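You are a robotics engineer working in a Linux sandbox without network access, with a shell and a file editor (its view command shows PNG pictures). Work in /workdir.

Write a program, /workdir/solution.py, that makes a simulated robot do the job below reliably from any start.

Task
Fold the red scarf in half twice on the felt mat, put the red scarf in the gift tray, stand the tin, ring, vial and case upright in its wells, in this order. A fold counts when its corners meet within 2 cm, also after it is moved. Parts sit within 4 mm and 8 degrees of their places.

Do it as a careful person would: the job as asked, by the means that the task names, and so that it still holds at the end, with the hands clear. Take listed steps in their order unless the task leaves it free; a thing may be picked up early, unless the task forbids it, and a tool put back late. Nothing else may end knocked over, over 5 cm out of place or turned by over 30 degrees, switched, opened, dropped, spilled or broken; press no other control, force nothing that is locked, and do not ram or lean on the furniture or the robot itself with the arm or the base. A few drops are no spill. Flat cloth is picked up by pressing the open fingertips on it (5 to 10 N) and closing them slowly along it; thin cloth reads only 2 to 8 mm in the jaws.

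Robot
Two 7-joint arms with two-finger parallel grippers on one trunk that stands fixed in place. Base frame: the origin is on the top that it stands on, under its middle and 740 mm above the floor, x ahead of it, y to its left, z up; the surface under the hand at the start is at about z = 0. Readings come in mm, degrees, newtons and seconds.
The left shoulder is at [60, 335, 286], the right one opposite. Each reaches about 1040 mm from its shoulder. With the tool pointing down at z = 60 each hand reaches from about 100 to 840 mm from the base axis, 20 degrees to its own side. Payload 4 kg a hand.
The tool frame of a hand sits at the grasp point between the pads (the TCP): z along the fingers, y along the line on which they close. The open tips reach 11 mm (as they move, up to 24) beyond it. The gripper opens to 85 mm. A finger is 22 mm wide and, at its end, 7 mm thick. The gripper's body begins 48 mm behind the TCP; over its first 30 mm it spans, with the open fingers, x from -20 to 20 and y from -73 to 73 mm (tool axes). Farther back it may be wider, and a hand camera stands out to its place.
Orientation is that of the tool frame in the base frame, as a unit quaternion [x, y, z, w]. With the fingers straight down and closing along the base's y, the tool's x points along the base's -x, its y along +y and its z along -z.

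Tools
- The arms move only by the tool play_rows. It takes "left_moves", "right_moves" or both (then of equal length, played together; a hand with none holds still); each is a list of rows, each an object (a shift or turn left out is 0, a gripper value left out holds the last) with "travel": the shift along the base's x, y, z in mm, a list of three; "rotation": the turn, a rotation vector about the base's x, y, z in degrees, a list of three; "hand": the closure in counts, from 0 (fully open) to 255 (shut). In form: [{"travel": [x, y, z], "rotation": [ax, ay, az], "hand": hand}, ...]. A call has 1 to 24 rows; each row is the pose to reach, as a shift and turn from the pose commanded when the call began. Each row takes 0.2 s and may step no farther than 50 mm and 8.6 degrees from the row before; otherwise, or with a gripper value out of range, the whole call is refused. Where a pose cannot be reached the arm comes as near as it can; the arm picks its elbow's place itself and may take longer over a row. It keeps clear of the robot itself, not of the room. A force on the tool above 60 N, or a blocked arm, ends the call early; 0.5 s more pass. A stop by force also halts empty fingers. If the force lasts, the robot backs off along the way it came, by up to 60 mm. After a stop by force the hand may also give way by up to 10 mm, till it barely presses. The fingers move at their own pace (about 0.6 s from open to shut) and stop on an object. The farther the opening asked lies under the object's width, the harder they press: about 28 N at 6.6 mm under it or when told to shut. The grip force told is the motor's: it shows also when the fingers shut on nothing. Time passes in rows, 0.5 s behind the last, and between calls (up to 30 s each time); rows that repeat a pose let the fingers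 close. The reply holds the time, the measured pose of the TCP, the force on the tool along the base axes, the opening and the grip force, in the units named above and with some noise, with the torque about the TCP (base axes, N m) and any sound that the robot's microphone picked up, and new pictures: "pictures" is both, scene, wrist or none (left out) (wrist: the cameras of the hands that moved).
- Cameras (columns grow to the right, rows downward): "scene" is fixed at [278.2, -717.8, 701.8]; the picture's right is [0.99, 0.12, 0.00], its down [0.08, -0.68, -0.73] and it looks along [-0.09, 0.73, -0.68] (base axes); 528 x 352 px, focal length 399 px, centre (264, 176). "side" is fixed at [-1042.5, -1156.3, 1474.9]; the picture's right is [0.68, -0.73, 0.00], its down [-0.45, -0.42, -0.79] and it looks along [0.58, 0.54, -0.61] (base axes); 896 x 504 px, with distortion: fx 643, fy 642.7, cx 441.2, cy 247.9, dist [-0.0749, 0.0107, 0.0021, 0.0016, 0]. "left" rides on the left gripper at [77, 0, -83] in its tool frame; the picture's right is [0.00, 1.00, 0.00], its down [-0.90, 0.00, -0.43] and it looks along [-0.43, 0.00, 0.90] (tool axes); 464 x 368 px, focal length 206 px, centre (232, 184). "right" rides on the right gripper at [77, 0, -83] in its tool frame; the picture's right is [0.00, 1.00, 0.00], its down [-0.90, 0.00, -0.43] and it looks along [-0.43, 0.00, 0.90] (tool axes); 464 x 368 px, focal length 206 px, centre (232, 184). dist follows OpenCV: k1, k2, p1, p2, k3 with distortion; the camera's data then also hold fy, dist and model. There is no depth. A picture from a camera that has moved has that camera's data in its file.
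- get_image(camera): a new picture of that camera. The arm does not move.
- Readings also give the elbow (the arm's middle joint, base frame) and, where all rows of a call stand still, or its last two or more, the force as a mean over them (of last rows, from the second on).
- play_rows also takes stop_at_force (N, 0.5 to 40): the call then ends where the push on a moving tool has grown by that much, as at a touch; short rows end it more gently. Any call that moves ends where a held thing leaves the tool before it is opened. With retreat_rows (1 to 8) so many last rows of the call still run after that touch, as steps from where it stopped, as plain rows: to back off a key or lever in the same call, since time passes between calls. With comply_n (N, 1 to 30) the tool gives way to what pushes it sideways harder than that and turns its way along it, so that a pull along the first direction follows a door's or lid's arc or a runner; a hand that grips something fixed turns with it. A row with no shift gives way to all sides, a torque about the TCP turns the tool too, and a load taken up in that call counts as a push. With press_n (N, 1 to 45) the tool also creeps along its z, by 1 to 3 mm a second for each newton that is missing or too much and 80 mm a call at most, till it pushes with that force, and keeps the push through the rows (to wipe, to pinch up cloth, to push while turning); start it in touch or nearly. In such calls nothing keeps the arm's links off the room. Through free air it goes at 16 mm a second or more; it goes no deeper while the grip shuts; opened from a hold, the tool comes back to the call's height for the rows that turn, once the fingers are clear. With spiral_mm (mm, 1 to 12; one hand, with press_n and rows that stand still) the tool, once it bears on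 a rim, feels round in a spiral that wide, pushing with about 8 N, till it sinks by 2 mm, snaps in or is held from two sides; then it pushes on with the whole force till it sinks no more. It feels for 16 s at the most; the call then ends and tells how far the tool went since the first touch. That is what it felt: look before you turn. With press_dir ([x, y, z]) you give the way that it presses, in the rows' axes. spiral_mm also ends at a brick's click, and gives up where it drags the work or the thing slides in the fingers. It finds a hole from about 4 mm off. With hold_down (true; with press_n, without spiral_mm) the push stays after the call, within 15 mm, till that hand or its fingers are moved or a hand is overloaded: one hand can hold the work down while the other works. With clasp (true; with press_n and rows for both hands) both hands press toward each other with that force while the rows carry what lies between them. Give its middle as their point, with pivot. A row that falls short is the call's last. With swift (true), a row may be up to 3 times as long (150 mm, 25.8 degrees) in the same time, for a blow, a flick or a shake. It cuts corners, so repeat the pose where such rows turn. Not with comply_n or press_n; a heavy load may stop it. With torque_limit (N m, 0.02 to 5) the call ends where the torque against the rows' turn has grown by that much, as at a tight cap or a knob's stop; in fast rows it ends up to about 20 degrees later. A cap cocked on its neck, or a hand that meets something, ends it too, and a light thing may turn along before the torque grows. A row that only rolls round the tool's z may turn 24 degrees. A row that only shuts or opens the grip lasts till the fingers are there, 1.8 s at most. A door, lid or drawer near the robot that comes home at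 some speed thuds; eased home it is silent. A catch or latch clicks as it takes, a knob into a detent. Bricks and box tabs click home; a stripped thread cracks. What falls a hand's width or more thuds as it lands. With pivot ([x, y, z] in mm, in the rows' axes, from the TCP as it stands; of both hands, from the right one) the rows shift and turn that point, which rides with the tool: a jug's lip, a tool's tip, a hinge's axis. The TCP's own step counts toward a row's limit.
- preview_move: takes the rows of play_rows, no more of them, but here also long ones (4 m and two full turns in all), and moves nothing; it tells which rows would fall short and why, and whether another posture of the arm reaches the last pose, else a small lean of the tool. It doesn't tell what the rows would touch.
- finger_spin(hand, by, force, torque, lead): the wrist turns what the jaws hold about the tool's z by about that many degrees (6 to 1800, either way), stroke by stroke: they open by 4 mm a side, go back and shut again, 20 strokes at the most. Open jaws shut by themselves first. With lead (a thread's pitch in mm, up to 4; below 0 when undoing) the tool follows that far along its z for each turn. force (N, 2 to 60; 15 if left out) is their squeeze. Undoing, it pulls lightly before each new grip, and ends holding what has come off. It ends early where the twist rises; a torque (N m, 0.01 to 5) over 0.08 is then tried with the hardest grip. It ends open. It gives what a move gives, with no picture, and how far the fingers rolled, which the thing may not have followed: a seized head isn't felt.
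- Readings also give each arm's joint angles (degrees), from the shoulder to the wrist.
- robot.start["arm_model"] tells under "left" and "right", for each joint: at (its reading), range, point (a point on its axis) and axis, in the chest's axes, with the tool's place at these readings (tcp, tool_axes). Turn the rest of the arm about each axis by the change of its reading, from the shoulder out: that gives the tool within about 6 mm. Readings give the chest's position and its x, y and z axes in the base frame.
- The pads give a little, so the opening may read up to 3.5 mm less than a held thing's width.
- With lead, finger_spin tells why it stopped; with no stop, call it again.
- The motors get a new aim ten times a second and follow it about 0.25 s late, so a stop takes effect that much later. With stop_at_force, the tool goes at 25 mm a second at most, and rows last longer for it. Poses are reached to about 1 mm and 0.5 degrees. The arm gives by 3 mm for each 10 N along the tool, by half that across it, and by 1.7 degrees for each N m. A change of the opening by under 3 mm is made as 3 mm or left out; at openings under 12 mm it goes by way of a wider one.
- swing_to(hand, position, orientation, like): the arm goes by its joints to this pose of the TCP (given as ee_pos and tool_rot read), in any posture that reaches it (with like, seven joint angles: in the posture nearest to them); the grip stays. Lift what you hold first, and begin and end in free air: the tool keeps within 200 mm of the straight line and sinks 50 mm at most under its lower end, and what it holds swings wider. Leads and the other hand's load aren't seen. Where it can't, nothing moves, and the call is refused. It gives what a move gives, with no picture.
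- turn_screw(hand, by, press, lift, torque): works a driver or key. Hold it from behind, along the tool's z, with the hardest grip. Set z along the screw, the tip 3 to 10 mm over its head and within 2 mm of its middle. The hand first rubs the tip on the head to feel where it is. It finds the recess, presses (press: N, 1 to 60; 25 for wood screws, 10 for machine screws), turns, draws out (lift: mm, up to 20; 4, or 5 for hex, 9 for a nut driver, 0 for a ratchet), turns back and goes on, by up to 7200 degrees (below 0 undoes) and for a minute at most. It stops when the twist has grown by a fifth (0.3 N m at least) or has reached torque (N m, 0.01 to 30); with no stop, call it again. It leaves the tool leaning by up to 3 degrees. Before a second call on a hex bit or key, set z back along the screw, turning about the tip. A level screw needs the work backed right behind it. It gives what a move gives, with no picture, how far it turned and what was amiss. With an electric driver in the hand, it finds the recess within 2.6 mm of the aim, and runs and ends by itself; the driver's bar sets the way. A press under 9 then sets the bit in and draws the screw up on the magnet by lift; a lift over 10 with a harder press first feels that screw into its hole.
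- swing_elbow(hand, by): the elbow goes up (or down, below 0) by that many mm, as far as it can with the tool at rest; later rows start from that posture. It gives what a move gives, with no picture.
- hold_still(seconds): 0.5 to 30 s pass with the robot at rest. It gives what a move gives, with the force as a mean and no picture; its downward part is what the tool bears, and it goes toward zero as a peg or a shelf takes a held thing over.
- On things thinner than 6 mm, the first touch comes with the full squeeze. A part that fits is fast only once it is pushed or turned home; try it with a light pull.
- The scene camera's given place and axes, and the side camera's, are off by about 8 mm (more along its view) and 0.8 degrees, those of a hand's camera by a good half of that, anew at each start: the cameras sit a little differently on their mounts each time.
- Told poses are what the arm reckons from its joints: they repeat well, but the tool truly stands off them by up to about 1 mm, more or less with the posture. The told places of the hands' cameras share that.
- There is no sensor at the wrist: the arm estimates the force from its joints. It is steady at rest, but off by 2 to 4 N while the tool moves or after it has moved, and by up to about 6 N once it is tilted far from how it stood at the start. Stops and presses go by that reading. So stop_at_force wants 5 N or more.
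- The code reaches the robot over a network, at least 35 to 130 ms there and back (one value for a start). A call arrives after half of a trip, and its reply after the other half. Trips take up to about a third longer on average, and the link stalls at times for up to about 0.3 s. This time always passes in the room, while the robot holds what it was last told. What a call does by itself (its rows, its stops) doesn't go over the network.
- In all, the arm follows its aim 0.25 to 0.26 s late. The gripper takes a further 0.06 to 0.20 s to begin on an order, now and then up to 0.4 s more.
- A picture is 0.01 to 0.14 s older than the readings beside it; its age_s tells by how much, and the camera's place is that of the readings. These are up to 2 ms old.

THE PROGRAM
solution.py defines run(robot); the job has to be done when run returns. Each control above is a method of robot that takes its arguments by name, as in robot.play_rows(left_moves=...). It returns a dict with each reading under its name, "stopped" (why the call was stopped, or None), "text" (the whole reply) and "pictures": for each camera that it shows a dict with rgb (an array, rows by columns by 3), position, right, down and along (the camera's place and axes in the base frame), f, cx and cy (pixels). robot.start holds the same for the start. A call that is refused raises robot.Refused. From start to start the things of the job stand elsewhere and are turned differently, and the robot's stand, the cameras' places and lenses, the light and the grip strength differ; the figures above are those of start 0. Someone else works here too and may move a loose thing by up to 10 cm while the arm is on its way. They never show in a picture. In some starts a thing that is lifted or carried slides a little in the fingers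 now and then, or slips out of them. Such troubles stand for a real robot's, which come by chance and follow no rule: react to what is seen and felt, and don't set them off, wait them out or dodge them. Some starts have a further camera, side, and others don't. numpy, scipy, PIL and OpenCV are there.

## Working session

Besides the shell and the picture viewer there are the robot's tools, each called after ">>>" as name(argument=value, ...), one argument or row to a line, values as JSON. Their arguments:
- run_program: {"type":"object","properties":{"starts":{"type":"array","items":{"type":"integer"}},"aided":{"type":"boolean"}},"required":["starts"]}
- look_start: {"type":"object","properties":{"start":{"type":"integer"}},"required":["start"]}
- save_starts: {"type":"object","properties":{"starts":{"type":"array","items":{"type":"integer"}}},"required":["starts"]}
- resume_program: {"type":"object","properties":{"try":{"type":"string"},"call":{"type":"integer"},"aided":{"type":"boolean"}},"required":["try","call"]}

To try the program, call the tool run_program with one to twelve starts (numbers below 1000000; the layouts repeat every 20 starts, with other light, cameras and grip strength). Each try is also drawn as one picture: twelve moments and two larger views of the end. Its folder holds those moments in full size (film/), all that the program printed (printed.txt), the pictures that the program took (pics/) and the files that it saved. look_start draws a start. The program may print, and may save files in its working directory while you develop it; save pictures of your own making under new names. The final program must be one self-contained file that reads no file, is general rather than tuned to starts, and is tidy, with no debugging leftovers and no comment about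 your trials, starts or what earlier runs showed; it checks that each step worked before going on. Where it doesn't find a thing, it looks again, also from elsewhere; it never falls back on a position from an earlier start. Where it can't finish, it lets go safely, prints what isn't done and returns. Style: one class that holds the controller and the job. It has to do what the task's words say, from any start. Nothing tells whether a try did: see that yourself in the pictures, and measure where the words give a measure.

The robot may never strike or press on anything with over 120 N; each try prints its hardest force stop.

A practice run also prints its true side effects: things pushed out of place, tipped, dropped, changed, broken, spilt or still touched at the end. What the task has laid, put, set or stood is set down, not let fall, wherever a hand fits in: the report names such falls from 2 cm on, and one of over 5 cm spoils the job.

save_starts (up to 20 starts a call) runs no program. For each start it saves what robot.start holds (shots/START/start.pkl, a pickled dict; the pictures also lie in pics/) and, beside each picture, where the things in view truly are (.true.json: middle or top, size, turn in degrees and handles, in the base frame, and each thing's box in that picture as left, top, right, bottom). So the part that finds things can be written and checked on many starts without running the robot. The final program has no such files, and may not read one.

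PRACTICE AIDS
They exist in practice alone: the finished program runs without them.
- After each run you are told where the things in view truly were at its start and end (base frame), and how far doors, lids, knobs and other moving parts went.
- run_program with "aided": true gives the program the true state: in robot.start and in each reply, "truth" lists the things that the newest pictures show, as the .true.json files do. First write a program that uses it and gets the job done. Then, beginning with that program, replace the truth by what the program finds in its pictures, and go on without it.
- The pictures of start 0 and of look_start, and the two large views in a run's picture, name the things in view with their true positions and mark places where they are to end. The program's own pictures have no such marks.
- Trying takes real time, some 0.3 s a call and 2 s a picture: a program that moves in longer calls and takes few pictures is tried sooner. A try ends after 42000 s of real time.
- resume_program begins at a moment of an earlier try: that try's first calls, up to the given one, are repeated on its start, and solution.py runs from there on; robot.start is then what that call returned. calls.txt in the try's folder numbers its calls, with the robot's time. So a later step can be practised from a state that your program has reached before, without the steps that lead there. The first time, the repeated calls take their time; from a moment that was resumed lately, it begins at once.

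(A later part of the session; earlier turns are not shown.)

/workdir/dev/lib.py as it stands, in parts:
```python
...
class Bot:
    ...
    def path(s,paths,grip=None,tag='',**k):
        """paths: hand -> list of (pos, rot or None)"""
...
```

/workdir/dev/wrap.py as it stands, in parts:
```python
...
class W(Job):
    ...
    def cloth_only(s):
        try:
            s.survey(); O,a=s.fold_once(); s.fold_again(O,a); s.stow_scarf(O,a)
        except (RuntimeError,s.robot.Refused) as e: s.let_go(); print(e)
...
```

View /workdir/t1.png

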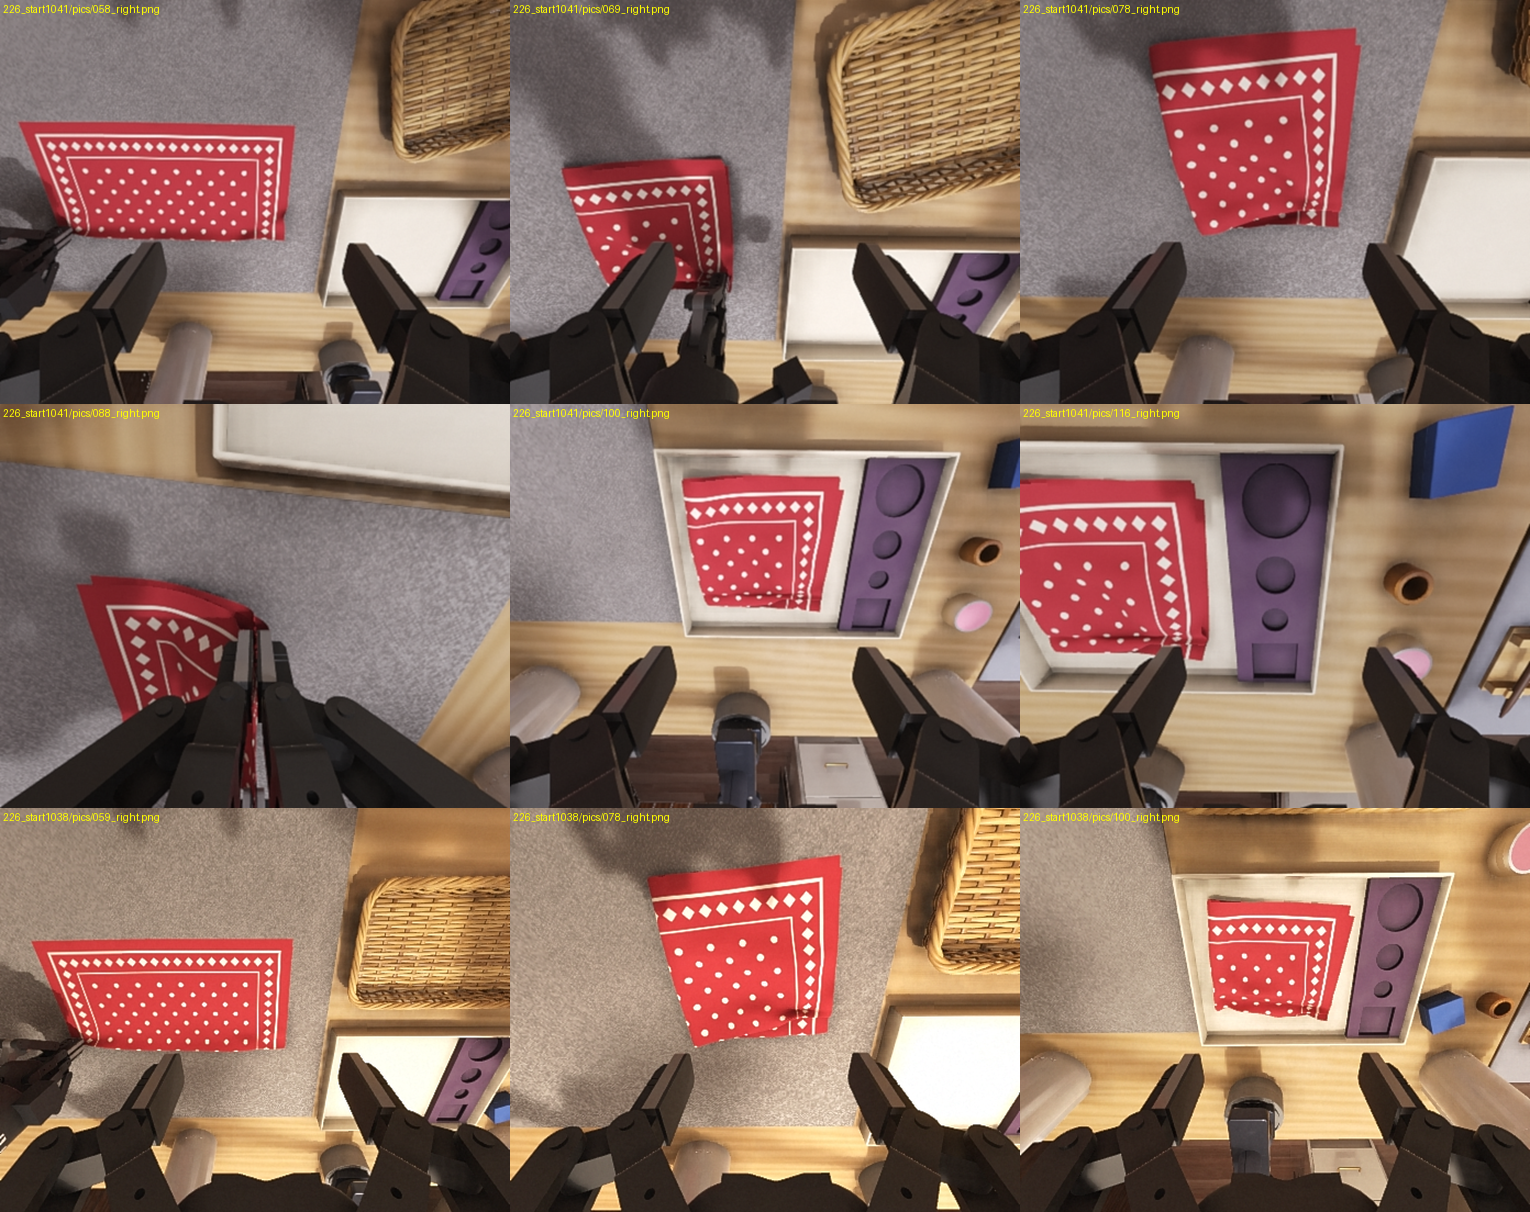

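```bash
cd /workdir && cat > solution.py <<'E'
import sys; sys.path.insert(0,'/workdir/dev')
from wrap import *
def run(robot): W(robot).cloth_only()
E
cat dev/p2_vision.py
```

```text
    # ------------------------------------------------------------------ pictures

    @staticmethod
    def develop(picture):
        """A view: the picture's tones and the camera as the arm tells it."""
        rgb = np.asarray(picture["rgb"], np.float32)
        logs = np.log(cv2.GaussianBlur(rgb, (0, 0), 0.6) + 6)
        return {"tones": np.dstack([logs.mean(2), logs[..., 0] - logs[..., 1], logs[..., 2] - logs[..., 1]]),
                "redness": rgb[..., 0] - rgb[..., 1],
                "told": (np.array(picture["position"], float),
                         np.array([picture[k] for k in ("right", "down", "along")], float).T),
                "f": picture["f"], "centre": np.array([picture["cx"], picture["cy"]]) - 0.5}

    @staticmethod
    def mounted(view, mount):
        """The view with its camera corrected by a shift and a turn on its mount."""
        eye, axes = view["told"]
        return dict(view, eye=eye + axes @ mount[:3], axes=axes @ Rot.from_rotvec(np.radians(mount[3:])).as_matrix())

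    def look(self, side):
        view = self.develop(self.rows({side: [{}]}, pictures="wrist")["pictures"][side])
        if side not in self.cast:
            self.learn_cast(side, view)
        view["tones"] -= self.cast.get(side, 0.0)
        return self.mounted(view, self.mount[side])

    def learn_cast(self, side, view):
        """Takes the colour cast of a camera and the light from the felt round the scarf, once that shows."""
        scarf = self.cloth(view)
        felt = cv2.dilate(scarf, np.ones((25, 25), np.uint8)) > cv2.dilate(scarf, np.ones((9, 9), np.uint8))
        if scarf.sum() > 3000:
            self.cast[side] = (np.median(view["tones"][felt], 0) - FELT) * (RED + BLUE)

    @staticmethod
    def project(view, points):
        local = (points - view["eye"]) @ view["axes"]
        return view["f"] * local[..., :2] / np.maximum(local[..., 2:], 1e-3) + view["centre"]

    @staticmethod
    def ground(view, pixels, z):
        """Where the rays through these pixels meet the level z; rays that do not go down end far away."""
        rays = np.c_[(pixels - view["centre"]) / view["f"], np.ones(len(pixels))] @ view["axes"].T
        return view["eye"][:2] + rays[:, :2] * (z - view["eye"][2]) / np.minimum(rays[:, 2:], -1e-3)

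    @staticmethod
    def sample(image, pixels):
        """Values between the pixels; NaN outside the picture."""
        if image.ndim == 3:
            return np.stack([Job.sample(image[..., k], pixels) for k in range(3)], -1)
        return map_coordinates(image, [pixels[..., 1], pixels[..., 0]], order=1, cval=np.nan)

    @staticmethod
    def heading(angle):
        return np.array([np.cos(np.radians(angle)), np.sin(np.radians(angle))])

    @staticmethod
    def bearing(vector):
        return float(np.degrees(np.arctan2(vector[1], vector[0])))

    @staticmethod
    def turned(vectors, angle):
        c, s = Job.heading(angle)
        return np.asarray(vectors, float) @ np.array([[c, s], [-s, c]])

    # ------------------------------------------------------------------ seeing the scarf

    @staticmethod
    def cloth(view):
        """Mask of the largest red patch, with the dots of its pattern filled."""
        tones = view["tones"]
        red = ((tones[..., 1] > 0.65) & (tones[..., 2] > -0.25)).astype(np.uint8)
        red = cv2.morphologyEx(red, cv2.MORPH_CLOSE, np.ones((9, 9), np.uint8))
        patches = cv2.findContours(red, cv2.RETR_EXTERNAL, cv2.CHAIN_APPROX_NONE)[0]
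        mask = np.zeros_like(red)
        if patches:
            cv2.drawContours(mask, [max(patches, key=cv2.contourArea)], 0, 1, -1)
        return mask

    def hem(self, view):
        """Pixels, to a fraction, at which the scarf borders on the mat."""
        contours = cv2.findContours(self.cloth(view), cv2.RETR_EXTERNAL, cv2.CHAIN_APPROX_NONE)[0]
        if not contours or len(contours[0]) < 40:
            return np.empty((0, 2))
        border = contours[0][:, 0].astype(float)
        along = np.roll(border, -4, 0) - np.roll(border, 4, 0)
        outward = np.c_[-along[:, 1], along[:, 0]] / np.maximum(np.linalg.norm(along, axis=1), 1e-6)[:, None]
        probes = border[:, None] + np.arange(-3, 3.01, 0.5)[:, None] * outward[:, None]
        redness, tones = self.sample(view["redness"], probes), self.sample(view["tones"], probes)
        inner, outer = redness[:, :3].max(1), redness[:, -1]
        on_mat = ((tones[:, -1, 0] > tones[:, 0, 0] - 0.35) & (tones[:, -1, 1] < 0.25) & (tones[:, -1, 2] > -0.35)
                  & (inner - outer > 20))
        share = np.clip((redness - outer[:, None]) / np.maximum(inner - outer, 1)[:, None], 0, 1)
        return (border + (0.5 * share[:, 3:].sum(1) - 1.75)[:, None] * outward)[on_mat]

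    def flat_scarf(self, views):
        """Rough middle and angle of the flat scarf, or None unless all of it shows."""
        points = np.vstack([self.ground(v, self.hem(v), MAT) for v in views]).astype(np.float32)
        if len(points) < 100:
            return None
        middle, size, angle = cv2.minAreaRect(points)
        if np.abs(np.array(size) - SCARF).max() > 30:
            return None
        return np.r_[middle, (angle + 45) % 90 - 45]

    def calibrate(self, views, square):
        """Finds the camera's mount and the scarf's square that agree best with its hem in all views."""
        hems = [self.hem(v)[::2] for v in views]

        def misfit(x):
            points = np.vstack([self.ground(self.mounted(v, x[:6]), h, MAT) for v, h in zip(views, hems)])
            return np.r_[np.abs(self.turned(points - x[6:8], -x[8])).max(1) - x[9] / 2, x[:3] / 5, x[3:6] / 0.5]

        rough = least_squares(misfit, np.r_[np.zeros(6), square, SCARF], loss="soft_l1", f_scale=5)
        fine = least_squares(misfit, rough.x, loss="cauchy", f_scale=0.6)
        errors = np.split(np.abs(fine.fun[:-6]), np.cumsum([len(h) for h in hems])[:-1])
        return fine.x[:6], fine.x[6:9], max(np.percentile(e, 70) for e in errors if len(e))

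    # ------------------------------------------------------------------ seeing rigid things
    # A thing is drawn as edge points: place, direction, and the mix of tones that rises by 1 to the right of it.

    @staticmethod
    def arc(radius, z, rise, middle=(0.0, 0.0), toward=0.0, span=360.0, count=32):
        angles = np.radians(toward + ((np.arange(count) + 0.5) / count - 0.5) * span)
        c, s = np.cos(angles), np.sin(angles)
        return np.c_[middle[0] + radius * c, middle[1] + radius * s, np.full(count, z), -s, c, np.zeros(count),
                     np.tile(rise, (count, 1))]

    @staticmethod
    def stroke(start, end, rise, count=8):
        start, span = np.array(start, float), np.subtract(end, start)
        return np.c_[start + np.linspace(0.14, 0.86, count)[:, None] * span,
                     np.tile(np.r_[span / np.linalg.norm(span), rise], (count, 1))]

    def flanks(self, radius, height, toward, rise):
        """The two sides of an upright cylinder that is seen from this bearing; the tones rise inward."""
        flank = radius * self.heading(toward + 90)
        return np.vstack([self.stroke(np.r_[flank, height], np.r_[flank, 0], rise, 6),
                          self.stroke(np.r_[-flank, 0], np.r_[-flank, height], rise, 6)])

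    def square(self, side, z, rises, middle=(0.0, 0.0)):
        corners = [np.r_[self.heading(90 * k - 45) * side / 2 ** 0.5 + middle, z] for k in range(5)]
        return np.vstack([self.stroke(a, b, rise, 10) for a, b, rise in zip(corners, corners[1:], rises)])

    def drawing(self, name, eye):
        """The edges of a thing, in its own frame, that a camera at eye sees."""
        if name == "tin":
            return np.vstack([self.arc(24.1, 25.0, -BLUE / 0.13 - LIGHT / 0.3), self.arc(20.5, 25.0, -RED / 0.08)])
        near = self.bearing(eye)
        if name == "ring":
            return np.vstack([self.arc(10.55, 26.3, LIGHT / 0.3, count=24),
                              self.flanks(16.2, 25, near, (RED - BLUE) / 0.1),
                              self.arc(15.2, 1.0, (BLUE - RED) / 0.15, toward=near, span=170, count=12),
                              self.arc(16.2, 25.0, (BLUE - RED) / 0.08, toward=near + 180, span=170, count=6)])
        if name == "vial":
            return np.vstack([self.arc(8.6, 31.3, (-RED - 0.2 * LIGHT) / 0.2, toward=near, span=130, count=16),
                              self.arc(9.85, 41.4, -LIGHT / 0.15, toward=near, span=170, count=12),
                              self.flanks(11.1, 30, near, -(RED + 0.2 * LIGHT) / 0.15)])
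        if name == "case":
            walls = [eye[:2] @ self.heading(90 * k) > 22 + 0.05 * eye[2] for k in range(4)]
            return self.square(44.0, 29.0, [-LIGHT / 0.3 if shows else (RED - BLUE) / 0.35 for shows in walls])
        edges = [self.stroke((106, 41.4, INSERT_TOP), (-106, 41.4, INSERT_TOP), (LIGHT - RED) / 0.3, 24)]
        for part, (width, _, place) in PARTS.items():
            if part in self.done:
                seat = np.r_[place, 0, WELL_FLOOR, np.zeros(6)]
                edges.append(self.drawing(part, eye - seat[:3]) + seat)
            elif part in self.handled:
                continue
            elif part == "case":
                edges.append(self.square(width + 2, INSERT_TOP, [LIGHT / 0.12] * 4, (place, 0)))
            else:
                edges.append(self.arc(width / 2 + 1, INSERT_TOP, LIGHT / 0.12, (place, 0)))
        return np.vstack(edges)

    @staticmethod
    def attitude(pose):
        return Rot.from_euler("zyx", pose[:2:-1], degrees=True)

    def seen_edges(self, view, name, pose):
        return self.drawing(name, self.attitude(pose).inv().apply(view["eye"] - pose[:3]))

    def imaged(self, view, edges, pose):
        """Pixels of the edge points of a thing at this pose, and the normals there."""
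        turn = self.attitude(pose).as_matrix().T
        points = edges[:, :3] @ turn + pose[:3]
        pixels = self.project(view, points)
        along = self.project(view, points + 0.5 * edges[:, 3:6] @ turn) - pixels
        return pixels, np.c_[-along[:, 1], along[:, 0]] / np.maximum(np.linalg.norm(along, axis=1), 1e-9)[:, None]

    def contrast(self, view, edges, pixels, normals):
        step = self.sample(view["tones"], pixels + normals) - self.sample(view["tones"], pixels - normals)
        return np.nan_to_num((step * edges[:, 6:]).sum(-1))

    def snap(self, view, name, pose, reach):
        """Slides a thing's drawing over the picture by up to reach pixels; gives the best pose and its support."""
        edges = self.seen_edges(view, name, pose)
        pixels, normals = self.imaged(view, edges, pose)
        grid = np.arange(-reach, reach + 0.1, max(1.0, reach / 8))
        shifts = np.stack(np.meshgrid(grid, grid), -1).reshape(-1, 2)
        support = np.clip(self.contrast(view, edges, pixels + shifts[:, None], normals), -1, 1).mean(1)
        level = pose[2] + edges[:, 2].mean()
        anchor = self.project(view, np.r_[pose[:2], level])
        place = self.ground(view, anchor + shifts[[support.argmax()]], level)[0]
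        return np.r_[place, pose[2:]], support.max()

    def fit(self, views, name, pose, free=None, reaches=(4, 2)):
        """Draws a thing onto the nearest edges in the views; gives its pose and the share of it that shows."""
        pose = np.array(pose, float)
        free = list(free or ((0, 1, 5) if name in ("case", "insert") else (0, 1)))
        for reach in reaches:
            matches = []
            for view in views:
                edges = self.seen_edges(view, name, pose)
                pixels, normals = self.imaged(view, edges, pose)
                steps = np.arange(-reach - 0.5, reach + 0.51, 0.5)
                rise = self.contrast(view, edges, pixels + steps[:, None, None] * normals, normals)
                best = (rise * np.exp(-0.5 * (steps[:, None] / reach) ** 2))[1:-1].argmax(0) + 1
                before, peak, after = (rise[best + k, np.arange(len(best))] for k in (-1, 0, 1))
                nudge = np.clip(0.25 * (after - before) / np.maximum(2 * peak - before - after, 1e-6), -0.5, 0.5)
                matches.append((view, edges, pixels + (steps[best] + nudge)[:, None] * normals, normals,
                                np.sqrt(np.clip(peak, 0, 1))))

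            def misfit(change, start=pose, matches=matches):
                trial = start.copy()
                trial[free] += change
                return np.concatenate([((self.imaged(v, e, trial)[0] - found) * n).sum(1) * weight
                                       for v, e, found, n, weight in matches] + [change / 100])

            pose[free] += least_squares(misfit, np.zeros(len(free)), loss="cauchy", f_scale=reach / 5).x
        rises = [self.contrast(v, e, *self.imaged(v, e, pose)) for v, e, *_ in matches]
        return pose, float(np.clip(np.concatenate(rises), -1, 1).mean())

    def find_insert(self, view):
        """Pose of the purple insert, its y toward the tray's bay, or None."""
        tones = view["tones"]
        purple = ((tones[..., 1] > 0.17) & (tones[..., 1] < 0.55) & (tones[..., 2] > 0.11)).astype(np.uint8)
        purple = cv2.morphologyEx(purple, cv2.MORPH_OPEN, np.ones((3, 3), np.uint8))
        for patch in cv2.findContours(purple, cv2.RETR_EXTERNAL, cv2.CHAIN_APPROX_NONE)[0]:
            points = self.ground(view, patch[:, 0].astype(float), INSERT_TOP).astype(np.float32)
            middle, size, angle = cv2.minAreaRect(points)
            if 180 < max(size) < 230 and 50 < min(size) < 100:
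                angle += 90 * (size[1] > size[0])
                starts = [self.snap(view, "insert", np.r_[middle, 0, 0, 0, (a + 180) % 360 - 180], 8)[0]
                          for a in (angle, angle + 180)]
                pose, support = max((self.fit([view], "insert", p) for p in starts), key=lambda found: found[1])
                if support > 0.35:
                    return pose
        return None

    def in_tray_frame(self, points):
        return self.turned(points[..., :2] - self.insert[:2], -self.insert[5])

    def could_stand(self, place, z):
        """Whether a part could stand here: raised in the tray, else round it and clear of the robot's posts."""
        x, y = self.in_tray_frame(place)
        if z > 0:
            return abs(x) < 104 and -40 < y < 250
        return (abs(x) < 450 and -300 < y < 260 and not (abs(x) < 115 and -50 < y < 262)
                and min(np.linalg.norm(place - post[:2]) for post in (self.chest, self.shoulder["right"])) > 60)

    def blobs(self, view, name, level):
        """Places, on this level, of the patches that have a part's colour and size; the clearest first."""
        tone, size, _, reds, blues = CUES[name]
        size *= view["f"] / (view["eye"][2] - level)
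        cue = (view["tones"] @ tone).astype(np.float32)
        peaks = cv2.GaussianBlur(cue, (0, 0), 0.5 * size) - cv2.GaussianBlur(cue, (0, 0), 1.2 * size)
        _, red, blue = cv2.split(cv2.GaussianBlur(view["tones"], (0, 0), 1.0))
        tinted = (reds[0] < red) & (red < reds[1]) & (blues[0] < blue) & (blue < blues[1])
        rows, columns = np.nonzero((peaks == maximum_filter(peaks, 7)) & (peaks > 0.02) & tinted)
        return self.ground(view, np.c_[columns, rows][np.argsort(-peaks[rows, columns])].astype(float), level)

    def find_part(self, view, name, z, allowed):
        """Pose and support of the likeliest upright part with its foot at z, at the places that are allowed."""
        level = z + CUES[name][2]
        reach = round(12 * view["f"] / (view["eye"][2] - level))
        yaws = range(0, 90, 10) if name == "case" else (0,)
        places = [place for place in self.blobs(view, name, level) if self.could_stand(place, z) and allowed(place)]
        starts = [self.snap(view, name, np.r_[place, z, 0, 0, yaw], reach)
                  for place in places[:36 // len(yaws)] for yaw in yaws]
        fits = [self.fit([view], name, pose) for pose, _ in sorted(starts, key=lambda start: -start[1])[:3]]
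        return max(fits, key=lambda found: found[1], default=(None, 0.0))
```

>>> run_program(
  starts=[1041,1038,421,441,461,418,438,410,411,413,414,416],
  aided=true,
)

```text
start 1041: the program ran to its end; ended at 186 s after 89 calls; force stops 0; side effects: none; picture: runs/227_start1041/film.png
truly, at the start (base frame, mm): red scarf middle [400.0, 353.0, 3.0], its own corners [[220.0, 533.0, 3.0], [220.0, 173.0, 3.0], [580.0, 173.0, 3.0], [580.0, 533.0, 3.0]], 100% lying open; felt mat top [460.0, 373.0, 3.0], turned 90.0 degrees; gift tray top [292.0, -38.0, 4.0], turned 90.0 degrees; hair pin tin middle [217.0, -318.0, 13.0], turned 50.0 degrees; wooden scarf ring middle [302.0, -302.0, 13.0], turned -33.0 degrees; glitter vial middle [503.0, -315.0, 21.0], turned 84.0 degrees; brooch case middle [396.0, -309.0, 15.0], turned -169.0 degrees; small wicker basket middle [566.0, -109.0, 20.0], turned -74.0 degrees; gift tray middle [292.0, -78.0, 15.0], turned -90.0 degrees; bare hair stick middle [232.0, -447.0, 22.0], turned -90.0 degrees; bare hair stick middle [232.0, -485.0, 22.0], turned -90.0 degrees; stick rest middle [210.0, -485.0, 11.0], turned -90.0 degrees; bare hair stick middle [232.0, -523.0, 22.0], turned -90.0 degrees; hair stick pattern card middle [619.0, -645.0, 133.0], turned -90.0 degrees
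truly, at the end (base frame, mm): red scarf middle [286.0, -32.0, 9.0], its own corners [[363.0, -122.0, 7.0], [372.0, -111.0, 4.0], [361.0, -121.0, 5.0], [363.0, -116.0, 6.0]], 20% lying open; felt mat top [460.0, 373.0, 3.0], turned 90.0 degrees; gift tray top [292.0, -37.0, 4.0], turned 90.0 degrees; hair pin tin middle [217.0, -318.0, 13.0], turned 50.0 degrees; wooden scarf ring middle [302.0, -302.0, 13.0], turned -33.0 degrees; glitter vial middle [503.0, -315.0, 21.0], turned 84.0 degrees; brooch case middle [396.0, -309.0, 15.0], turned -169.0 degrees; gift tray middle [292.0, -77.0, 15.0], turned -90.0 degrees; small wicker basket middle [566.0, -109.0, 20.0], turned -74.0 degrees; bare hair stick middle [232.0, -447.0, 22.0], turned -90.0 degrees; folded teal t-shirt middle [345.0, 768.0, 31.0], turned -89.0 degrees; folded teal t-shirt middle [355.0, 772.0, 10.0], turned -91.0 degrees; bare hair stick middle [232.0, -485.0, 22.0], turned -90.0 degrees; stick rest middle [210.0, -485.0, 11.0], turned -90.0 degrees

start 1038: the program ran to its end; ended at 186 s after 89 calls; force stops 0; side effects: none; picture: runs/227_start1038/film.png
truly, at the start (base frame, mm): red scarf middle [350.0, 353.0, 3.0], its own corners [[170.0, 533.0, 3.0], [170.0, 173.0, 3.0], [530.0, 173.0, 3.0], [530.0, 533.0, 3.0]], 100% lying open; felt mat top [410.0, 373.0, 3.0], turned 90.0 degrees; gift tray top [242.0, -37.0, 4.0], turned 90.0 degrees; hair pin tin middle [373.0, -303.0, 13.0], turned -97.0 degrees; wooden scarf ring middle [189.0, -349.0, 13.0], turned 143.0 degrees; glitter vial middle [449.0, -348.0, 21.0], turned 24.0 degrees; brooch case middle [179.0, -275.0, 15.0], turned -66.0 degrees; small wicker basket middle [482.0, -85.0, 20.0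], turned -90.0 degrees; gift tray middle [242.0, -77.0, 15.0], turned -90.0 degrees; hair stick pattern card middle [569.0, -645.0, 133.0], turned -90.0 degrees
truly, at the end (base frame, mm): red scarf middle [243.0, -34.0, 9.0], its own corners [[318.0, -125.0, 8.0], [318.0, -120.0, 4.0], [323.0, -123.0, 5.0], [315.0, -121.0, 5.0]], 21% lying open; felt mat top [410.0, 373.0, 3.0], turned 90.0 degrees; gift tray top [242.0, -37.0, 4.0], turned 90.0 degrees; hair pin tin middle [373.0, -303.0, 13.0], turned -97.0 degrees; wooden scarf ring middle [189.0, -349.0, 13.0], turned 143.0 degrees; glitter vial middle [449.0, -348.0, 21.0], turned 24.0 degrees; brooch case middle [179.0, -275.0, 15.0], turned -66.0 degrees; gift tray middle [242.0, -77.0, 15.0], turned -90.0 degrees; small wicker basket middle [482.0, -85.0, 20.0], turned -90.0 degrees; bare hair stick middle [182.0, -446.0, 22.0], turned -90.0 degrees; folded teal t-shirt middle [295.0, 768.0, 31.0], turned -89.0 degrees; bare hair stick middle [182.0, -484.0, 22.0], turned -90.0 degrees; folded teal t-shirt middle [305.0, 772.0, 10.0], turned -91.0 degrees; stick rest middle [160.0, -485.0, 11.0], turned -90.0 degrees

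start 421: the program ran to its end; ended at 184 s after 89 calls; force stops 0; side effects: none; picture: runs/227_start421/film.png
truly, at the start (base frame, mm): red scarf middle [400.0, 353.0, 3.0], its own corners [[220.0, 533.0, 3.0], [220.0, 173.0, 3.0], [580.0, 173.0, 3.0], [580.0, 533.0, 3.0]], 100% lying open; felt mat top [460.0, 373.0, 3.0], turned 90.0 degrees; gift tray top [292.0, -37.0, 4.0], turned 90.0 degrees; hair pin tin middle [217.0, -318.0, 13.0], turned 50.0 degrees; wooden scarf ring middle [302.0, -301.0, 13.0], turned -33.0 degrees; glitter vial middle [503.0, -315.0, 21.0], turned 85.0 degrees; brooch case middle [396.0, -309.0, 15.0], turned -169.0 degrees; small wicker basket middle [566.0, -109.0, 20.0], turned -74.0 degrees; gift tray middle [292.0, -77.0, 15.0], turned -90.0 degrees; bare hair stick middle [232.0, -446.0, 22.0], turned -90.0 degrees; bare hair stick middle [232.0, -484.0, 22.0], turned -90.0 degrees; stick rest middle [210.0, -485.0, 11.0], turned -90.0 degrees; bare hair stick middle [232.0, -522.0, 22.0], turned -90.0 degrees; hair stick pattern card middle [619.0, -645.0, 133.0], turned -90.0 degrees
truly, at the end (base frame, mm): red scarf middle [286.0, -35.0, 8.0], its own corners [[367.0, -122.0, 6.0], [367.0, -117.0, 4.0], [360.0, -125.0, 5.0], [363.0, -121.0, 5.0]], 20% lying open; felt mat top [460.0, 373.0, 3.0], turned 90.0 degrees; gift tray top [292.0, -37.0, 4.0], turned 90.0 degrees; hair pin tin middle [217.0, -318.0, 13.0], turned 50.0 degrees; wooden scarf ring middle [302.0, -301.0, 13.0], turned -33.0 degrees; glitter vial middle [503.0, -315.0, 21.0], turned 85.0 degrees; brooch case middle [396.0, -309.0, 15.0], turned -169.0 degrees; gift tray middle [292.0, -77.0, 15.0], turned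 -90.0 degrees; small wicker basket middle [566.0, -109.0, 20.0], turned -74.0 degrees; bare hair stick middle [232.0, -446.0, 22.0], turned -90.0 degrees; folded teal t-shirt middle [345.0, 768.0, 31.0], turned -89.0 degrees; folded teal t-shirt middle [355.0, 772.0, 10.0], turned -91.0 degrees; bare hair stick middle [232.0, -484.0, 22.0], turned -90.0 degrees; stick rest middle [210.0, -485.0, 11.0], turned -90.0 degrees; bare hair stick middle [232.0, -522.0, 22.0], turned -90.0 degrees

start 441: the program ran to its end; ended at 186 s after 89 calls; force stops 0; side effects: none; picture: runs/227_start441/film.png
truly, at the start (base frame, mm): red scarf middle [400.0, 353.0, 3.0], its own corners [[220.0, 533.0, 3.0], [220.0, 173.0, 3.0], [580.0, 173.0, 3.0], [580.0, 533.0, 3.0]], 100% lying open; felt mat top [460.0, 373.0, 3.0], turned 90.0 degrees; gift tray top [292.0, -37.0, 4.0], turned 90.0 degrees; hair pin tin middle [217.0, -318.0, 13.0], turned 50.0 degrees; wooden scarf ring middle [302.0, -301.0, 13.0], turned -33.0 degrees; glitter vial middle [503.0, -315.0, 21.0], turned 85.0 degrees; brooch case middle [396.0, -309.0, 15.0], turned -169.0 degrees; small wicker basket middle [566.0, -109.0, 20.0], turned -74.0 degrees; gift tray middle [292.0, -77.0, 15.0], turned -90.0 degrees; bare hair stick middle [232.0, -446.0, 22.0], turned -90.0 degrees
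truly, at the end (base frame, mm): red scarf middle [281.0, -30.0, 9.0], its own corners [[358.0, -112.0, 6.0], [366.0, -109.0, 4.0], [358.0, -118.0, 5.0], [358.0, -108.0, 5.0]], 19% lying open; felt mat top [460.0, 373.0, 3.0], turned 90.0 degrees; gift tray top [292.0, -37.0, 4.0], turned 90.0 degrees; hair pin tin middle [217.0, -318.0, 13.0], turned 50.0 degrees; wooden scarf ring middle [302.0, -301.0, 13.0], turned -33.0 degrees; glitter vial middle [503.0, -315.0, 21.0], turned 85.0 degrees; brooch case middle [396.0, -309.0, 15.0], turned -169.0 degrees; gift tray middle [292.0, -77.0, 15.0], turned -90.0 degrees; small wicker basket middle [566.0, -109.0, 20.0], turned -74.0 degrees; bare hair stick middle [232.0, -446.0, 22.0], turned -90.0 degrees; folded teal t-shirt middle [345.0, 768.0, 31.0], turned -89.0 degrees; folded teal t-shirt middle [355.0, 772.0, 10.0], turned -91.0 degrees; bare hair stick middle [232.0, -484.0, 22.0], turned -90.0 degrees; stick rest middle [210.0, -485.0, 11.0], turned -90.0 degrees

start 461: the program ran to its end; ended at 186 s after 89 calls; force stops 0; side effects: none; picture: runs/227_start461/film.png
truly, at the start (base frame, mm): red scarf middle [400.0, 353.0, 3.0], its own corners [[220.0, 533.0, 3.0], [220.0, 173.0, 3.0], [580.0, 173.0, 3.0], [580.0, 533.0, 3.0]], 100% lying open; felt mat top [460.0, 373.0, 3.0], turned 90.0 degrees; gift tray top [292.0, -38.0, 4.0], turned 90.0 degrees; hair pin tin middle [217.0, -318.0, 13.0], turned 50.0 degrees; wooden scarf ring middle [302.0, -302.0, 13.0], turned -33.0 degrees; glitter vial middle [503.0, -315.0, 21.0], turned 84.0 degrees; brooch case middle [396.0, -309.0, 15.0], turned -169.0 degrees; small wicker basket middle [566.0, -109.0, 20.0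], turned -74.0 degrees; hair stick pattern card middle [619.0, -645.0, 133.0], turned -90.0 degrees; bare hair stick middle [232.0, -447.0, 22.0], turned -90.0 degrees; gift tray middle [292.0, -78.0, 15.0], turned -90.0 degrees; bare hair stick middle [232.0, -485.0, 22.0], turned -90.0 degrees; bare hair stick middle [232.0, -523.0, 22.0], turned -90.0 degrees; stick rest middle [210.0, -485.0, 11.0], turned -90.0 degrees
truly, at the end (base frame, mm): red scarf middle [292.0, -34.0, 8.0], its own corners [[371.0, -123.0, 5.0], [370.0, -119.0, 4.0], [363.0, -127.0, 5.0], [367.0, -123.0, 5.0]], 21% lying open; felt mat top [460.0, 373.0, 3.0], turned 90.0 degrees; gift tray top [292.0, -37.0, 4.0], turned 90.0 degrees; hair pin tin middle [217.0, -318.0, 13.0], turned 50.0 degrees; wooden scarf ring middle [302.0, -302.0, 13.0], turned -33.0 degrees; glitter vial middle [503.0, -315.0, 21.0], turned 84.0 degrees; brooch case middle [396.0, -309.0, 15.0], turned -169.0 degrees; gift tray middle [292.0, -77.0, 15.0], turned -90.0 degrees; small wicker basket middle [566.0, -109.0, 20.0], turned -74.0 degrees; bare hair stick middle [232.0, -447.0, 22.0], turned -90.0 degrees; folded teal t-shirt middle [345.0, 768.0, 31.0], turned -89.0 degrees; folded teal t-shirt middle [355.0, 772.0, 10.0], turned -91.0 degrees; bare hair stick middle [232.0, -485.0, 22.0], turned -90.0 degrees; stick rest middle [210.0, -485.0, 11.0], turned -90.0 degrees

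start 418: the program ran to its end; ended at 183 s after 89 calls; force stops 0; side effects: none; picture: runs/227_start418/film.png
truly, at the start (base frame, mm): red scarf middle [350.0, 353.0, 3.0], its own corners [[170.0, 533.0, 3.0], [170.0, 173.0, 3.0], [530.0, 173.0, 3.0], [530.0, 533.0, 3.0]], 100% lying open; felt mat top [410.0, 373.0, 3.0], turned 90.0 degrees; gift tray top [242.0, -37.0, 4.0], turned 90.0 degrees; hair pin tin middle [373.0, -303.0, 13.0], turned -97.0 degrees; wooden scarf ring middle [189.0, -349.0, 13.0], turned 143.0 degrees; glitter vial middle [449.0, -348.0, 21.0], turned 24.0 degrees; brooch case middle [179.0, -275.0, 15.0], turned -66.0 degrees; small wicker basket middle [482.0, -85.0, 20.0], turned -90.0 degrees; gift tray middle [242.0, -77.0, 15.0], turned -90.0 degrees
truly, at the end (base frame, mm): red scarf middle [248.0, -35.0, 8.0], its own corners [[335.0, -120.0, 5.0], [319.0, -123.0, 4.0], [322.0, -125.0, 5.0], [331.0, -119.0, 5.0]], 21% lying open; felt mat top [410.0, 373.0, 3.0], turned 90.0 degrees; gift tray top [242.0, -37.0, 4.0], turned 90.0 degrees; hair pin tin middle [373.0, -303.0, 13.0], turned -97.0 degrees; wooden scarf ring middle [189.0, -349.0, 13.0], turned 143.0 degrees; glitter vial middle [449.0, -348.0, 21.0], turned 24.0 degrees; brooch case middle [179.0, -275.0, 15.0], turned -66.0 degrees; gift tray middle [242.0, -77.0, 15.0], turned -90.0 degrees; small wicker basket middle [482.0, -85.0, 20.0], turned -90.0 degrees; bare hair stick middle [182.0, -446.0, 22.0], turned -90.0 degrees; folded teal t-shirt middle [295.0, 768.0, 31.0], turned -89.0 degrees; folded teal t-shirt middle [305.0, 772.0, 10.0], turned -91.0 degrees; bare hair stick middle [182.0, -484.0, 22.0], turned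 -90.0 degrees; stick rest middle [160.0, -485.0, 11.0], turned -90.0 degrees

start 438: the program ran to its end; ended at 193 s after 90 calls; force stops 0; side effects: none; picture: runs/227_start438/film.png
truly, at the start (base frame, mm): red scarf middle [350.0, 353.0, 3.0], its own corners [[170.0, 533.0, 3.0], [170.0, 173.0, 3.0], [530.0, 173.0, 3.0], [530.0, 533.0, 3.0]], 100% lying open; felt mat top [410.0, 373.0, 3.0], turned 90.0 degrees; gift tray top [242.0, -38.0, 4.0], turned 90.0 degrees; hair pin tin middle [373.0, -304.0, 13.0], turned -97.0 degrees; wooden scarf ring middle [189.0, -349.0, 13.0], turned 143.0 degrees; glitter vial middle [449.0, -348.0, 21.0], turned 24.0 degrees; brooch case middle [179.0, -275.0, 15.0], turned -66.0 degrees; small wicker basket middle [482.0, -86.0, 20.0], turned -90.0 degrees; gift tray middle [242.0, -78.0, 15.0], turned -90.0 degrees; hair stick pattern card middle [569.0, -645.0, 133.0], turned -90.0 degrees; bare hair stick middle [182.0, -447.0, 22.0], turned -90.0 degrees; bare hair stick middle [182.0, -485.0, 22.0], turned -90.0 degrees; stick rest middle [160.0, -485.0, 11.0], turned -90.0 degrees
truly, at the end (base frame, mm): red scarf middle [243.0, -29.0, 8.0], its own corners [[335.0, -105.0, 9.0], [326.0, -108.0, 4.0], [330.0, -111.0, 5.0], [325.0, -109.0, 5.0]], 21% lying open; felt mat top [410.0, 373.0, 3.0], turned 90.0 degrees; gift tray top [242.0, -37.0, 4.0], turned 90.0 degrees; hair pin tin middle [373.0, -304.0, 13.0], turned -97.0 degrees; wooden scarf ring middle [189.0, -349.0, 13.0], turned 143.0 degrees; glitter vial middle [449.0, -348.0, 21.0], turned 24.0 degrees; brooch case middle [179.0, -275.0, 15.0], turned -66.0 degrees; gift tray middle [242.0, -77.0, 15.0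], turned -90.0 degrees; small wicker basket middle [482.0, -86.0, 20.0], turned -90.0 degrees; folded teal t-shirt middle [295.0, 768.0, 31.0], turned -89.0 degrees; bare hair stick middle [182.0, -447.0, 22.0], turned -90.0 degrees; folded teal t-shirt middle [305.0, 772.0, 10.0], turned -91.0 degrees; bare hair stick middle [182.0, -485.0, 22.0], turned -90.0 degrees; stick rest middle [160.0, -485.0, 11.0], turned -90.0 degrees

start 410: the program ran to its end; ended at 184 s after 89 calls; force stops 0; side effects: none; picture: runs/227_start410/film.png
truly, at the start (base frame, mm): red scarf middle [400.0, 353.0, 3.0], its own corners [[220.0, 533.0, 3.0], [220.0, 173.0, 3.0], [580.0, 173.0, 3.0], [580.0, 533.0, 3.0]], 100% lying open; felt mat top [460.0, 373.0, 3.0], turned 90.0 degrees; gift tray top [292.0, -37.0, 4.0], turned 90.0 degrees; hair pin tin middle [593.0, -300.0, 13.0], turned 20.0 degrees; wooden scarf ring middle [355.0, -286.0, 13.0], turned 100.0 degrees; glitter vial middle [115.0, -228.0, 21.0], turned -153.0 degrees; brooch case middle [450.0, -291.0, 15.0], turned 18.0 degrees; small wicker basket middle [512.0, -85.0, 20.0], turned -89.0 degrees; gift tray middle [292.0, -77.0, 15.0], turned -90.0 degrees; bare hair stick middle [232.0, -446.0, 22.0], turned -90.0 degrees; bare hair stick middle [232.0, -484.0, 22.0], turned -90.0 degrees
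truly, at the end (base frame, mm): red scarf middle [292.0, -34.0, 8.0], its own corners [[371.0, -123.0, 5.0], [371.0, -117.0, 4.0], [371.0, -123.0, 5.0], [364.0, -123.0, 5.0]], 21% lying open; felt mat top [460.0, 373.0, 3.0], turned 90.0 degrees; gift tray top [292.0, -37.0, 4.0], turned 90.0 degrees; hair pin tin middle [593.0, -300.0, 13.0], turned 20.0 degrees; wooden scarf ring middle [355.0, -286.0, 13.0], turned 100.0 degrees; glitter vial middle [115.0, -228.0, 21.0], turned -153.0 degrees; brooch case middle [450.0, -291.0, 15.0], turned 18.0 degrees; gift tray middle [292.0, -77.0, 15.0], turned -90.0 degrees; small wicker basket middle [512.0, -85.0, 20.0], turned -89.0 degrees; bare hair stick middle [232.0, -446.0, 22.0], turned -90.0 degrees; folded teal t-shirt middle [345.0, 768.0, 31.0], turned -89.0 degrees; folded teal t-shirt middle [355.0, 772.0, 10.0], turned -91.0 degrees; bare hair stick middle [232.0, -484.0, 22.0], turned -90.0 degrees; stick rest middle [210.0, -485.0, 11.0], turned -90.0 degrees

start 411: the program ran to its end; ended at 119 s after 73 calls; force stops 0; side effects: none; picture: runs/227_start411/film.png
truly, at the start (base frame, mm): red scarf middle [400.0, 53.0, 3.0], its own corners [[220.0, 233.0, 3.0], [220.0, -127.0, 3.0], [580.0, -127.0, 3.0], [580.0, 233.0, 3.0]], 100% lying open; felt mat top [460.0, 73.0, 3.0], turned 90.0 degrees; gift tray top [292.0, -337.0, 4.0], turned 90.0 degrees; hair pin tin middle [389.0, -616.0, 13.0], turned -72.0 degrees; wooden scarf ring middle [167.0, -580.0, 13.0], turned 93.0 degrees; glitter vial middle [100.0, -637.0, 21.0], turned 35.0 degrees; brooch case middle [513.0, -626.0, 15.0], turned 39.0 degrees; bare hair stick middle [232.0, -746.0, 22.0], turned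 -90.0 degrees; bare hair stick middle [232.0, -784.0, 22.0], turned -90.0 degrees; stick rest middle [210.0, -785.0, 11.0], turned -90.0 degrees; bare hair stick middle [232.0, -822.0, 22.0], turned -90.0 degrees; spacer bead middle [160.0, -930.0, 8.0], turned -90.0 degrees; pearl bead middle [210.0, -930.0, 11.0], turned -90.0 degrees; pearl bead middle [260.0, -930.0, 11.0], turned -90.0 degrees; gift tray middle [292.0, -377.0, 15.0], turned -90.0 degrees; small wicker basket middle [522.0, -391.0, 20.0], turned -99.0 degrees
truly, at the end (base frame, mm): red scarf middle [399.0, 59.0, 5.0], its own corners [[278.0, 250.0, 3.0], [235.0, -107.0, 3.0], [565.0, -111.0, 3.0], [509.0, 242.0, 3.0]], 81% lying open; felt mat top [460.0, 73.0, 3.0], turned 90.0 degrees; gift tray top [292.0, -337.0, 4.0], turned 90.0 degrees; hair pin tin middle [389.0, -616.0, 13.0], turned -72.0 degrees; wooden scarf ring middle [167.0, -580.0, 13.0], turned 93.0 degrees; glitter vial middle [100.0, -637.0, 21.0], turned 35.0 degrees; brooch case middle [513.0, -626.0, 15.0], turned 39.0 degrees; folded teal t-shirt middle [345.0, 468.0, 31.0], turned -89.0 degrees; folded teal t-shirt middle [355.0, 472.0, 10.0], turned -91.0 degrees; small wicker basket middle [522.0, -391.0, 20.0], turned -99.0 degrees; gift tray middle [292.0, -377.0, 15.0], turned -90.0 degrees; wicker basket middle [645.0, 543.0, 45.0], turned -90.0 degrees; teal t-shirt middle [648.0, 552.0, 40.0], its own corners (two of the hem, then the upper outer ends) [[569.0, 547.0, 9.0], [641.0, 556.0, 9.0], [697.0, 454.0, 9.0], [593.0, 629.0, 9.0]], the middle of its top edge [732.0, 530.0, 13.0], 20% lying open
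the fingers get no hold of the scarf

start 413: the program ran to its end; ended at 175 s after 88 calls; force stops 0; side effects: none; picture: runs/227_start413/film.png
truly, at the start (base frame, mm): red scarf middle [400.0, 53.0, 3.0], its own corners [[220.0, 233.0, 3.0], [220.0, -127.0, 3.0], [580.0, -127.0, 3.0], [580.0, 233.0, 3.0]], 100% lying open; felt mat top [460.0, 73.0, 3.0], turned 90.0 degrees; gift tray top [292.0, -337.0, 4.0], turned 90.0 degrees; hair pin tin middle [490.0, -626.0, 13.0], turned -103.0 degrees; wooden scarf ring middle [248.0, -629.0, 13.0], turned 62.0 degrees; glitter vial middle [131.0, -597.0, 21.0], turned -55.0 degrees; brooch case middle [358.0, -616.0, 15.0], turned -176.0 degrees; bare hair stick middle [232.0, -746.0, 22.0], turned -90.0 degrees; bare hair stick middle [232.0, -784.0, 22.0], turned -90.0 degrees; stick rest middle [210.0, -785.0, 11.0], turned -90.0 degrees; bare hair stick middle [232.0, -822.0, 22.0], turned -90.0 degrees; pearl bead middle [210.0, -930.0, 11.0], turned -90.0 degrees; spacer bead middle [160.0, -930.0, 8.0], turned -90.0 degrees; gift tray middle [292.0, -377.0, 15.0], turned -90.0 degrees; pearl bead middle [260.0, -930.0, 11.0], turned -90.0 degrees; small wicker basket middle [560.0, -394.0, 20.0], turned -97.0 degrees
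truly, at the end (base frame, mm): red scarf middle [289.0, -333.0, 9.0], its own corners [[373.0, -417.0, 6.0], [374.0, -411.0, 4.0], [368.0, -419.0, 5.0], [368.0, -416.0, 5.0]], 20% lying open; felt mat top [460.0, 73.0, 3.0], turned 90.0 degrees; gift tray top [292.0, -337.0, 4.0], turned 90.0 degrees; hair pin tin middle [490.0, -626.0, 13.0], turned -103.0 degrees; wooden scarf ring middle [248.0, -629.0, 13.0], turned 62.0 degrees; glitter vial middle [131.0, -597.0, 21.0], turned -55.0 degrees; brooch case middle [358.0, -616.0, 15.0], turned -176.0 degrees; gift tray middle [292.0, -377.0, 15.0], turned -90.0 degrees; small wicker basket middle [560.0, -394.0, 20.0], turned -97.0 degrees; folded teal t-shirt middle [345.0, 468.0, 31.0], turned -89.0 degrees; folded teal t-shirt middle [355.0, 472.0, 10.0], turned -91.0 degrees; bare hair stick middle [232.0, -746.0, 22.0], turned -90.0 degrees; bare hair stick middle [232.0, -784.0, 22.0], turned -90.0 degrees; stick rest middle [210.0, -785.0, 11.0], turned -90.0 degrees

start 414: the program ran to its end; ended at 187 s after 88 calls; force stops 0; side effects: none; picture: runs/227_start414/film.png
truly, at the start (base frame, mm): red scarf middle [400.0, 53.0, 3.0], its own corners [[220.0, 233.0, 3.0], [220.0, -127.0, 3.0], [580.0, -127.0, 3.0], [580.0, 233.0, 3.0]], 100% lying open; felt mat top [460.0, 73.0, 3.0], turned 90.0 degrees; gift tray top [292.0, -337.0, 4.0], turned 90.0 degrees; hair pin tin middle [150.0, -597.0, 13.0], turned -50.0 degrees; wooden scarf ring middle [526.0, -609.0, 13.0], turned 136.0 degrees; glitter vial middle [460.0, -618.0, 21.0], turned 139.0 degrees; brooch case middle [389.0, -598.0, 15.0], turned -114.0 degrees; small wicker basket middle [496.0, -387.0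, 20.0], turned -90.0 degrees; gift tray middle [292.0, -377.0, 15.0], turned -90.0 degrees
truly, at the end (base frame, mm): red scarf middle [292.0, -330.0, 10.0], its own corners [[381.0, -412.0, 10.0], [377.0, -399.0, 4.0], [372.0, -409.0, 5.0], [376.0, -409.0, 5.0]], 21% lying open; felt mat top [460.0, 73.0, 3.0], turned 90.0 degrees; gift tray top [292.0, -337.0, 4.0], turned 90.0 degrees; hair pin tin middle [150.0, -597.0, 13.0], turned -50.0 degrees; wooden scarf ring middle [526.0, -609.0, 13.0], turned 136.0 degrees; glitter vial middle [460.0, -618.0, 21.0], turned 139.0 degrees; brooch case middle [389.0, -598.0, 15.0], turned -114.0 degrees; gift tray middle [292.0, -377.0, 15.0], turned -90.0 degrees; small wicker basket middle [496.0, -387.0, 20.0], turned -90.0 degrees; folded teal t-shirt middle [345.0, 468.0, 31.0], turned -89.0 degrees; folded teal t-shirt middle [355.0, 472.0, 10.0], turned -91.0 degrees; bare hair stick middle [232.0, -746.0, 22.0], turned -90.0 degrees; bare hair stick middle [232.0, -784.0, 22.0], turned -90.0 degrees; stick rest middle [210.0, -785.0, 11.0], turned -90.0 degrees

start 416: the program ran to its end; ended at 200 s after 100 calls; force stops 0; side effects: none; picture: runs/227_start416/film.png
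truly, at the start (base frame, mm): red scarf middle [400.0, 303.0, 3.0], its own corners [[220.0, 483.0, 3.0], [220.0, 123.0, 3.0], [580.0, 123.0, 3.0], [580.0, 483.0, 3.0]], 100% lying open; felt mat top [460.0, 323.0, 3.0], turned 90.0 degrees; gift tray top [292.0, -87.0, 4.0], turned 90.0 degrees; hair pin tin middle [237.0, -346.0, 13.0], turned -85.0 degrees; wooden scarf ring middle [433.0, -378.0, 13.0], turned 1.0 degrees; glitter vial middle [605.0, -348.0, 21.0], turned -138.0 degrees; brooch case middle [329.0, -384.0, 15.0], turned 121.0 degrees; small wicker basket middle [496.0, -137.0, 20.0], turned -90.0 degrees; gift tray middle [292.0, -127.0, 15.0], turned -90.0 degrees
truly, at the end (base frame, mm): red scarf middle [284.0, -84.0, 9.0], its own corners [[360.0, -172.0, 6.0], [362.0, -166.0, 4.0], [354.0, -176.0, 5.0], [356.0, -171.0, 5.0]], 20% lying open; felt mat top [460.0, 323.0, 3.0], turned 90.0 degrees; gift tray top [292.0, -87.0, 4.0], turned 90.0 degrees; hair pin tin middle [237.0, -346.0, 13.0], turned -85.0 degrees; wooden scarf ring middle [433.0, -378.0, 13.0], turned 1.0 degrees; glitter vial middle [605.0, -348.0, 21.0], turned -138.0 degrees; brooch case middle [329.0, -384.0, 15.0], turned 121.0 degrees; gift tray middle [292.0, -127.0, 15.0], turned -90.0 degrees; small wicker basket middle [496.0, -137.0, 20.0], turned -90.0 degrees; bare hair stick middle [232.0, -496.0, 22.0], turned -90.0 degrees; folded teal t-shirt middle [345.0, 718.0, 31.0], turned -89.0 degrees; bare hair stick middle [232.0, -534.0, 22.0], turned -90.0 degrees; folded teal t-shirt middle [355.0, 722.0, 10.0], turned -91.0 degrees; stick rest middle [210.0, -535.0, 11.0], turned -90.0 degrees; bare hair stick middle [232.0, -572.0, 22.0], turned -90.0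 degrees
```

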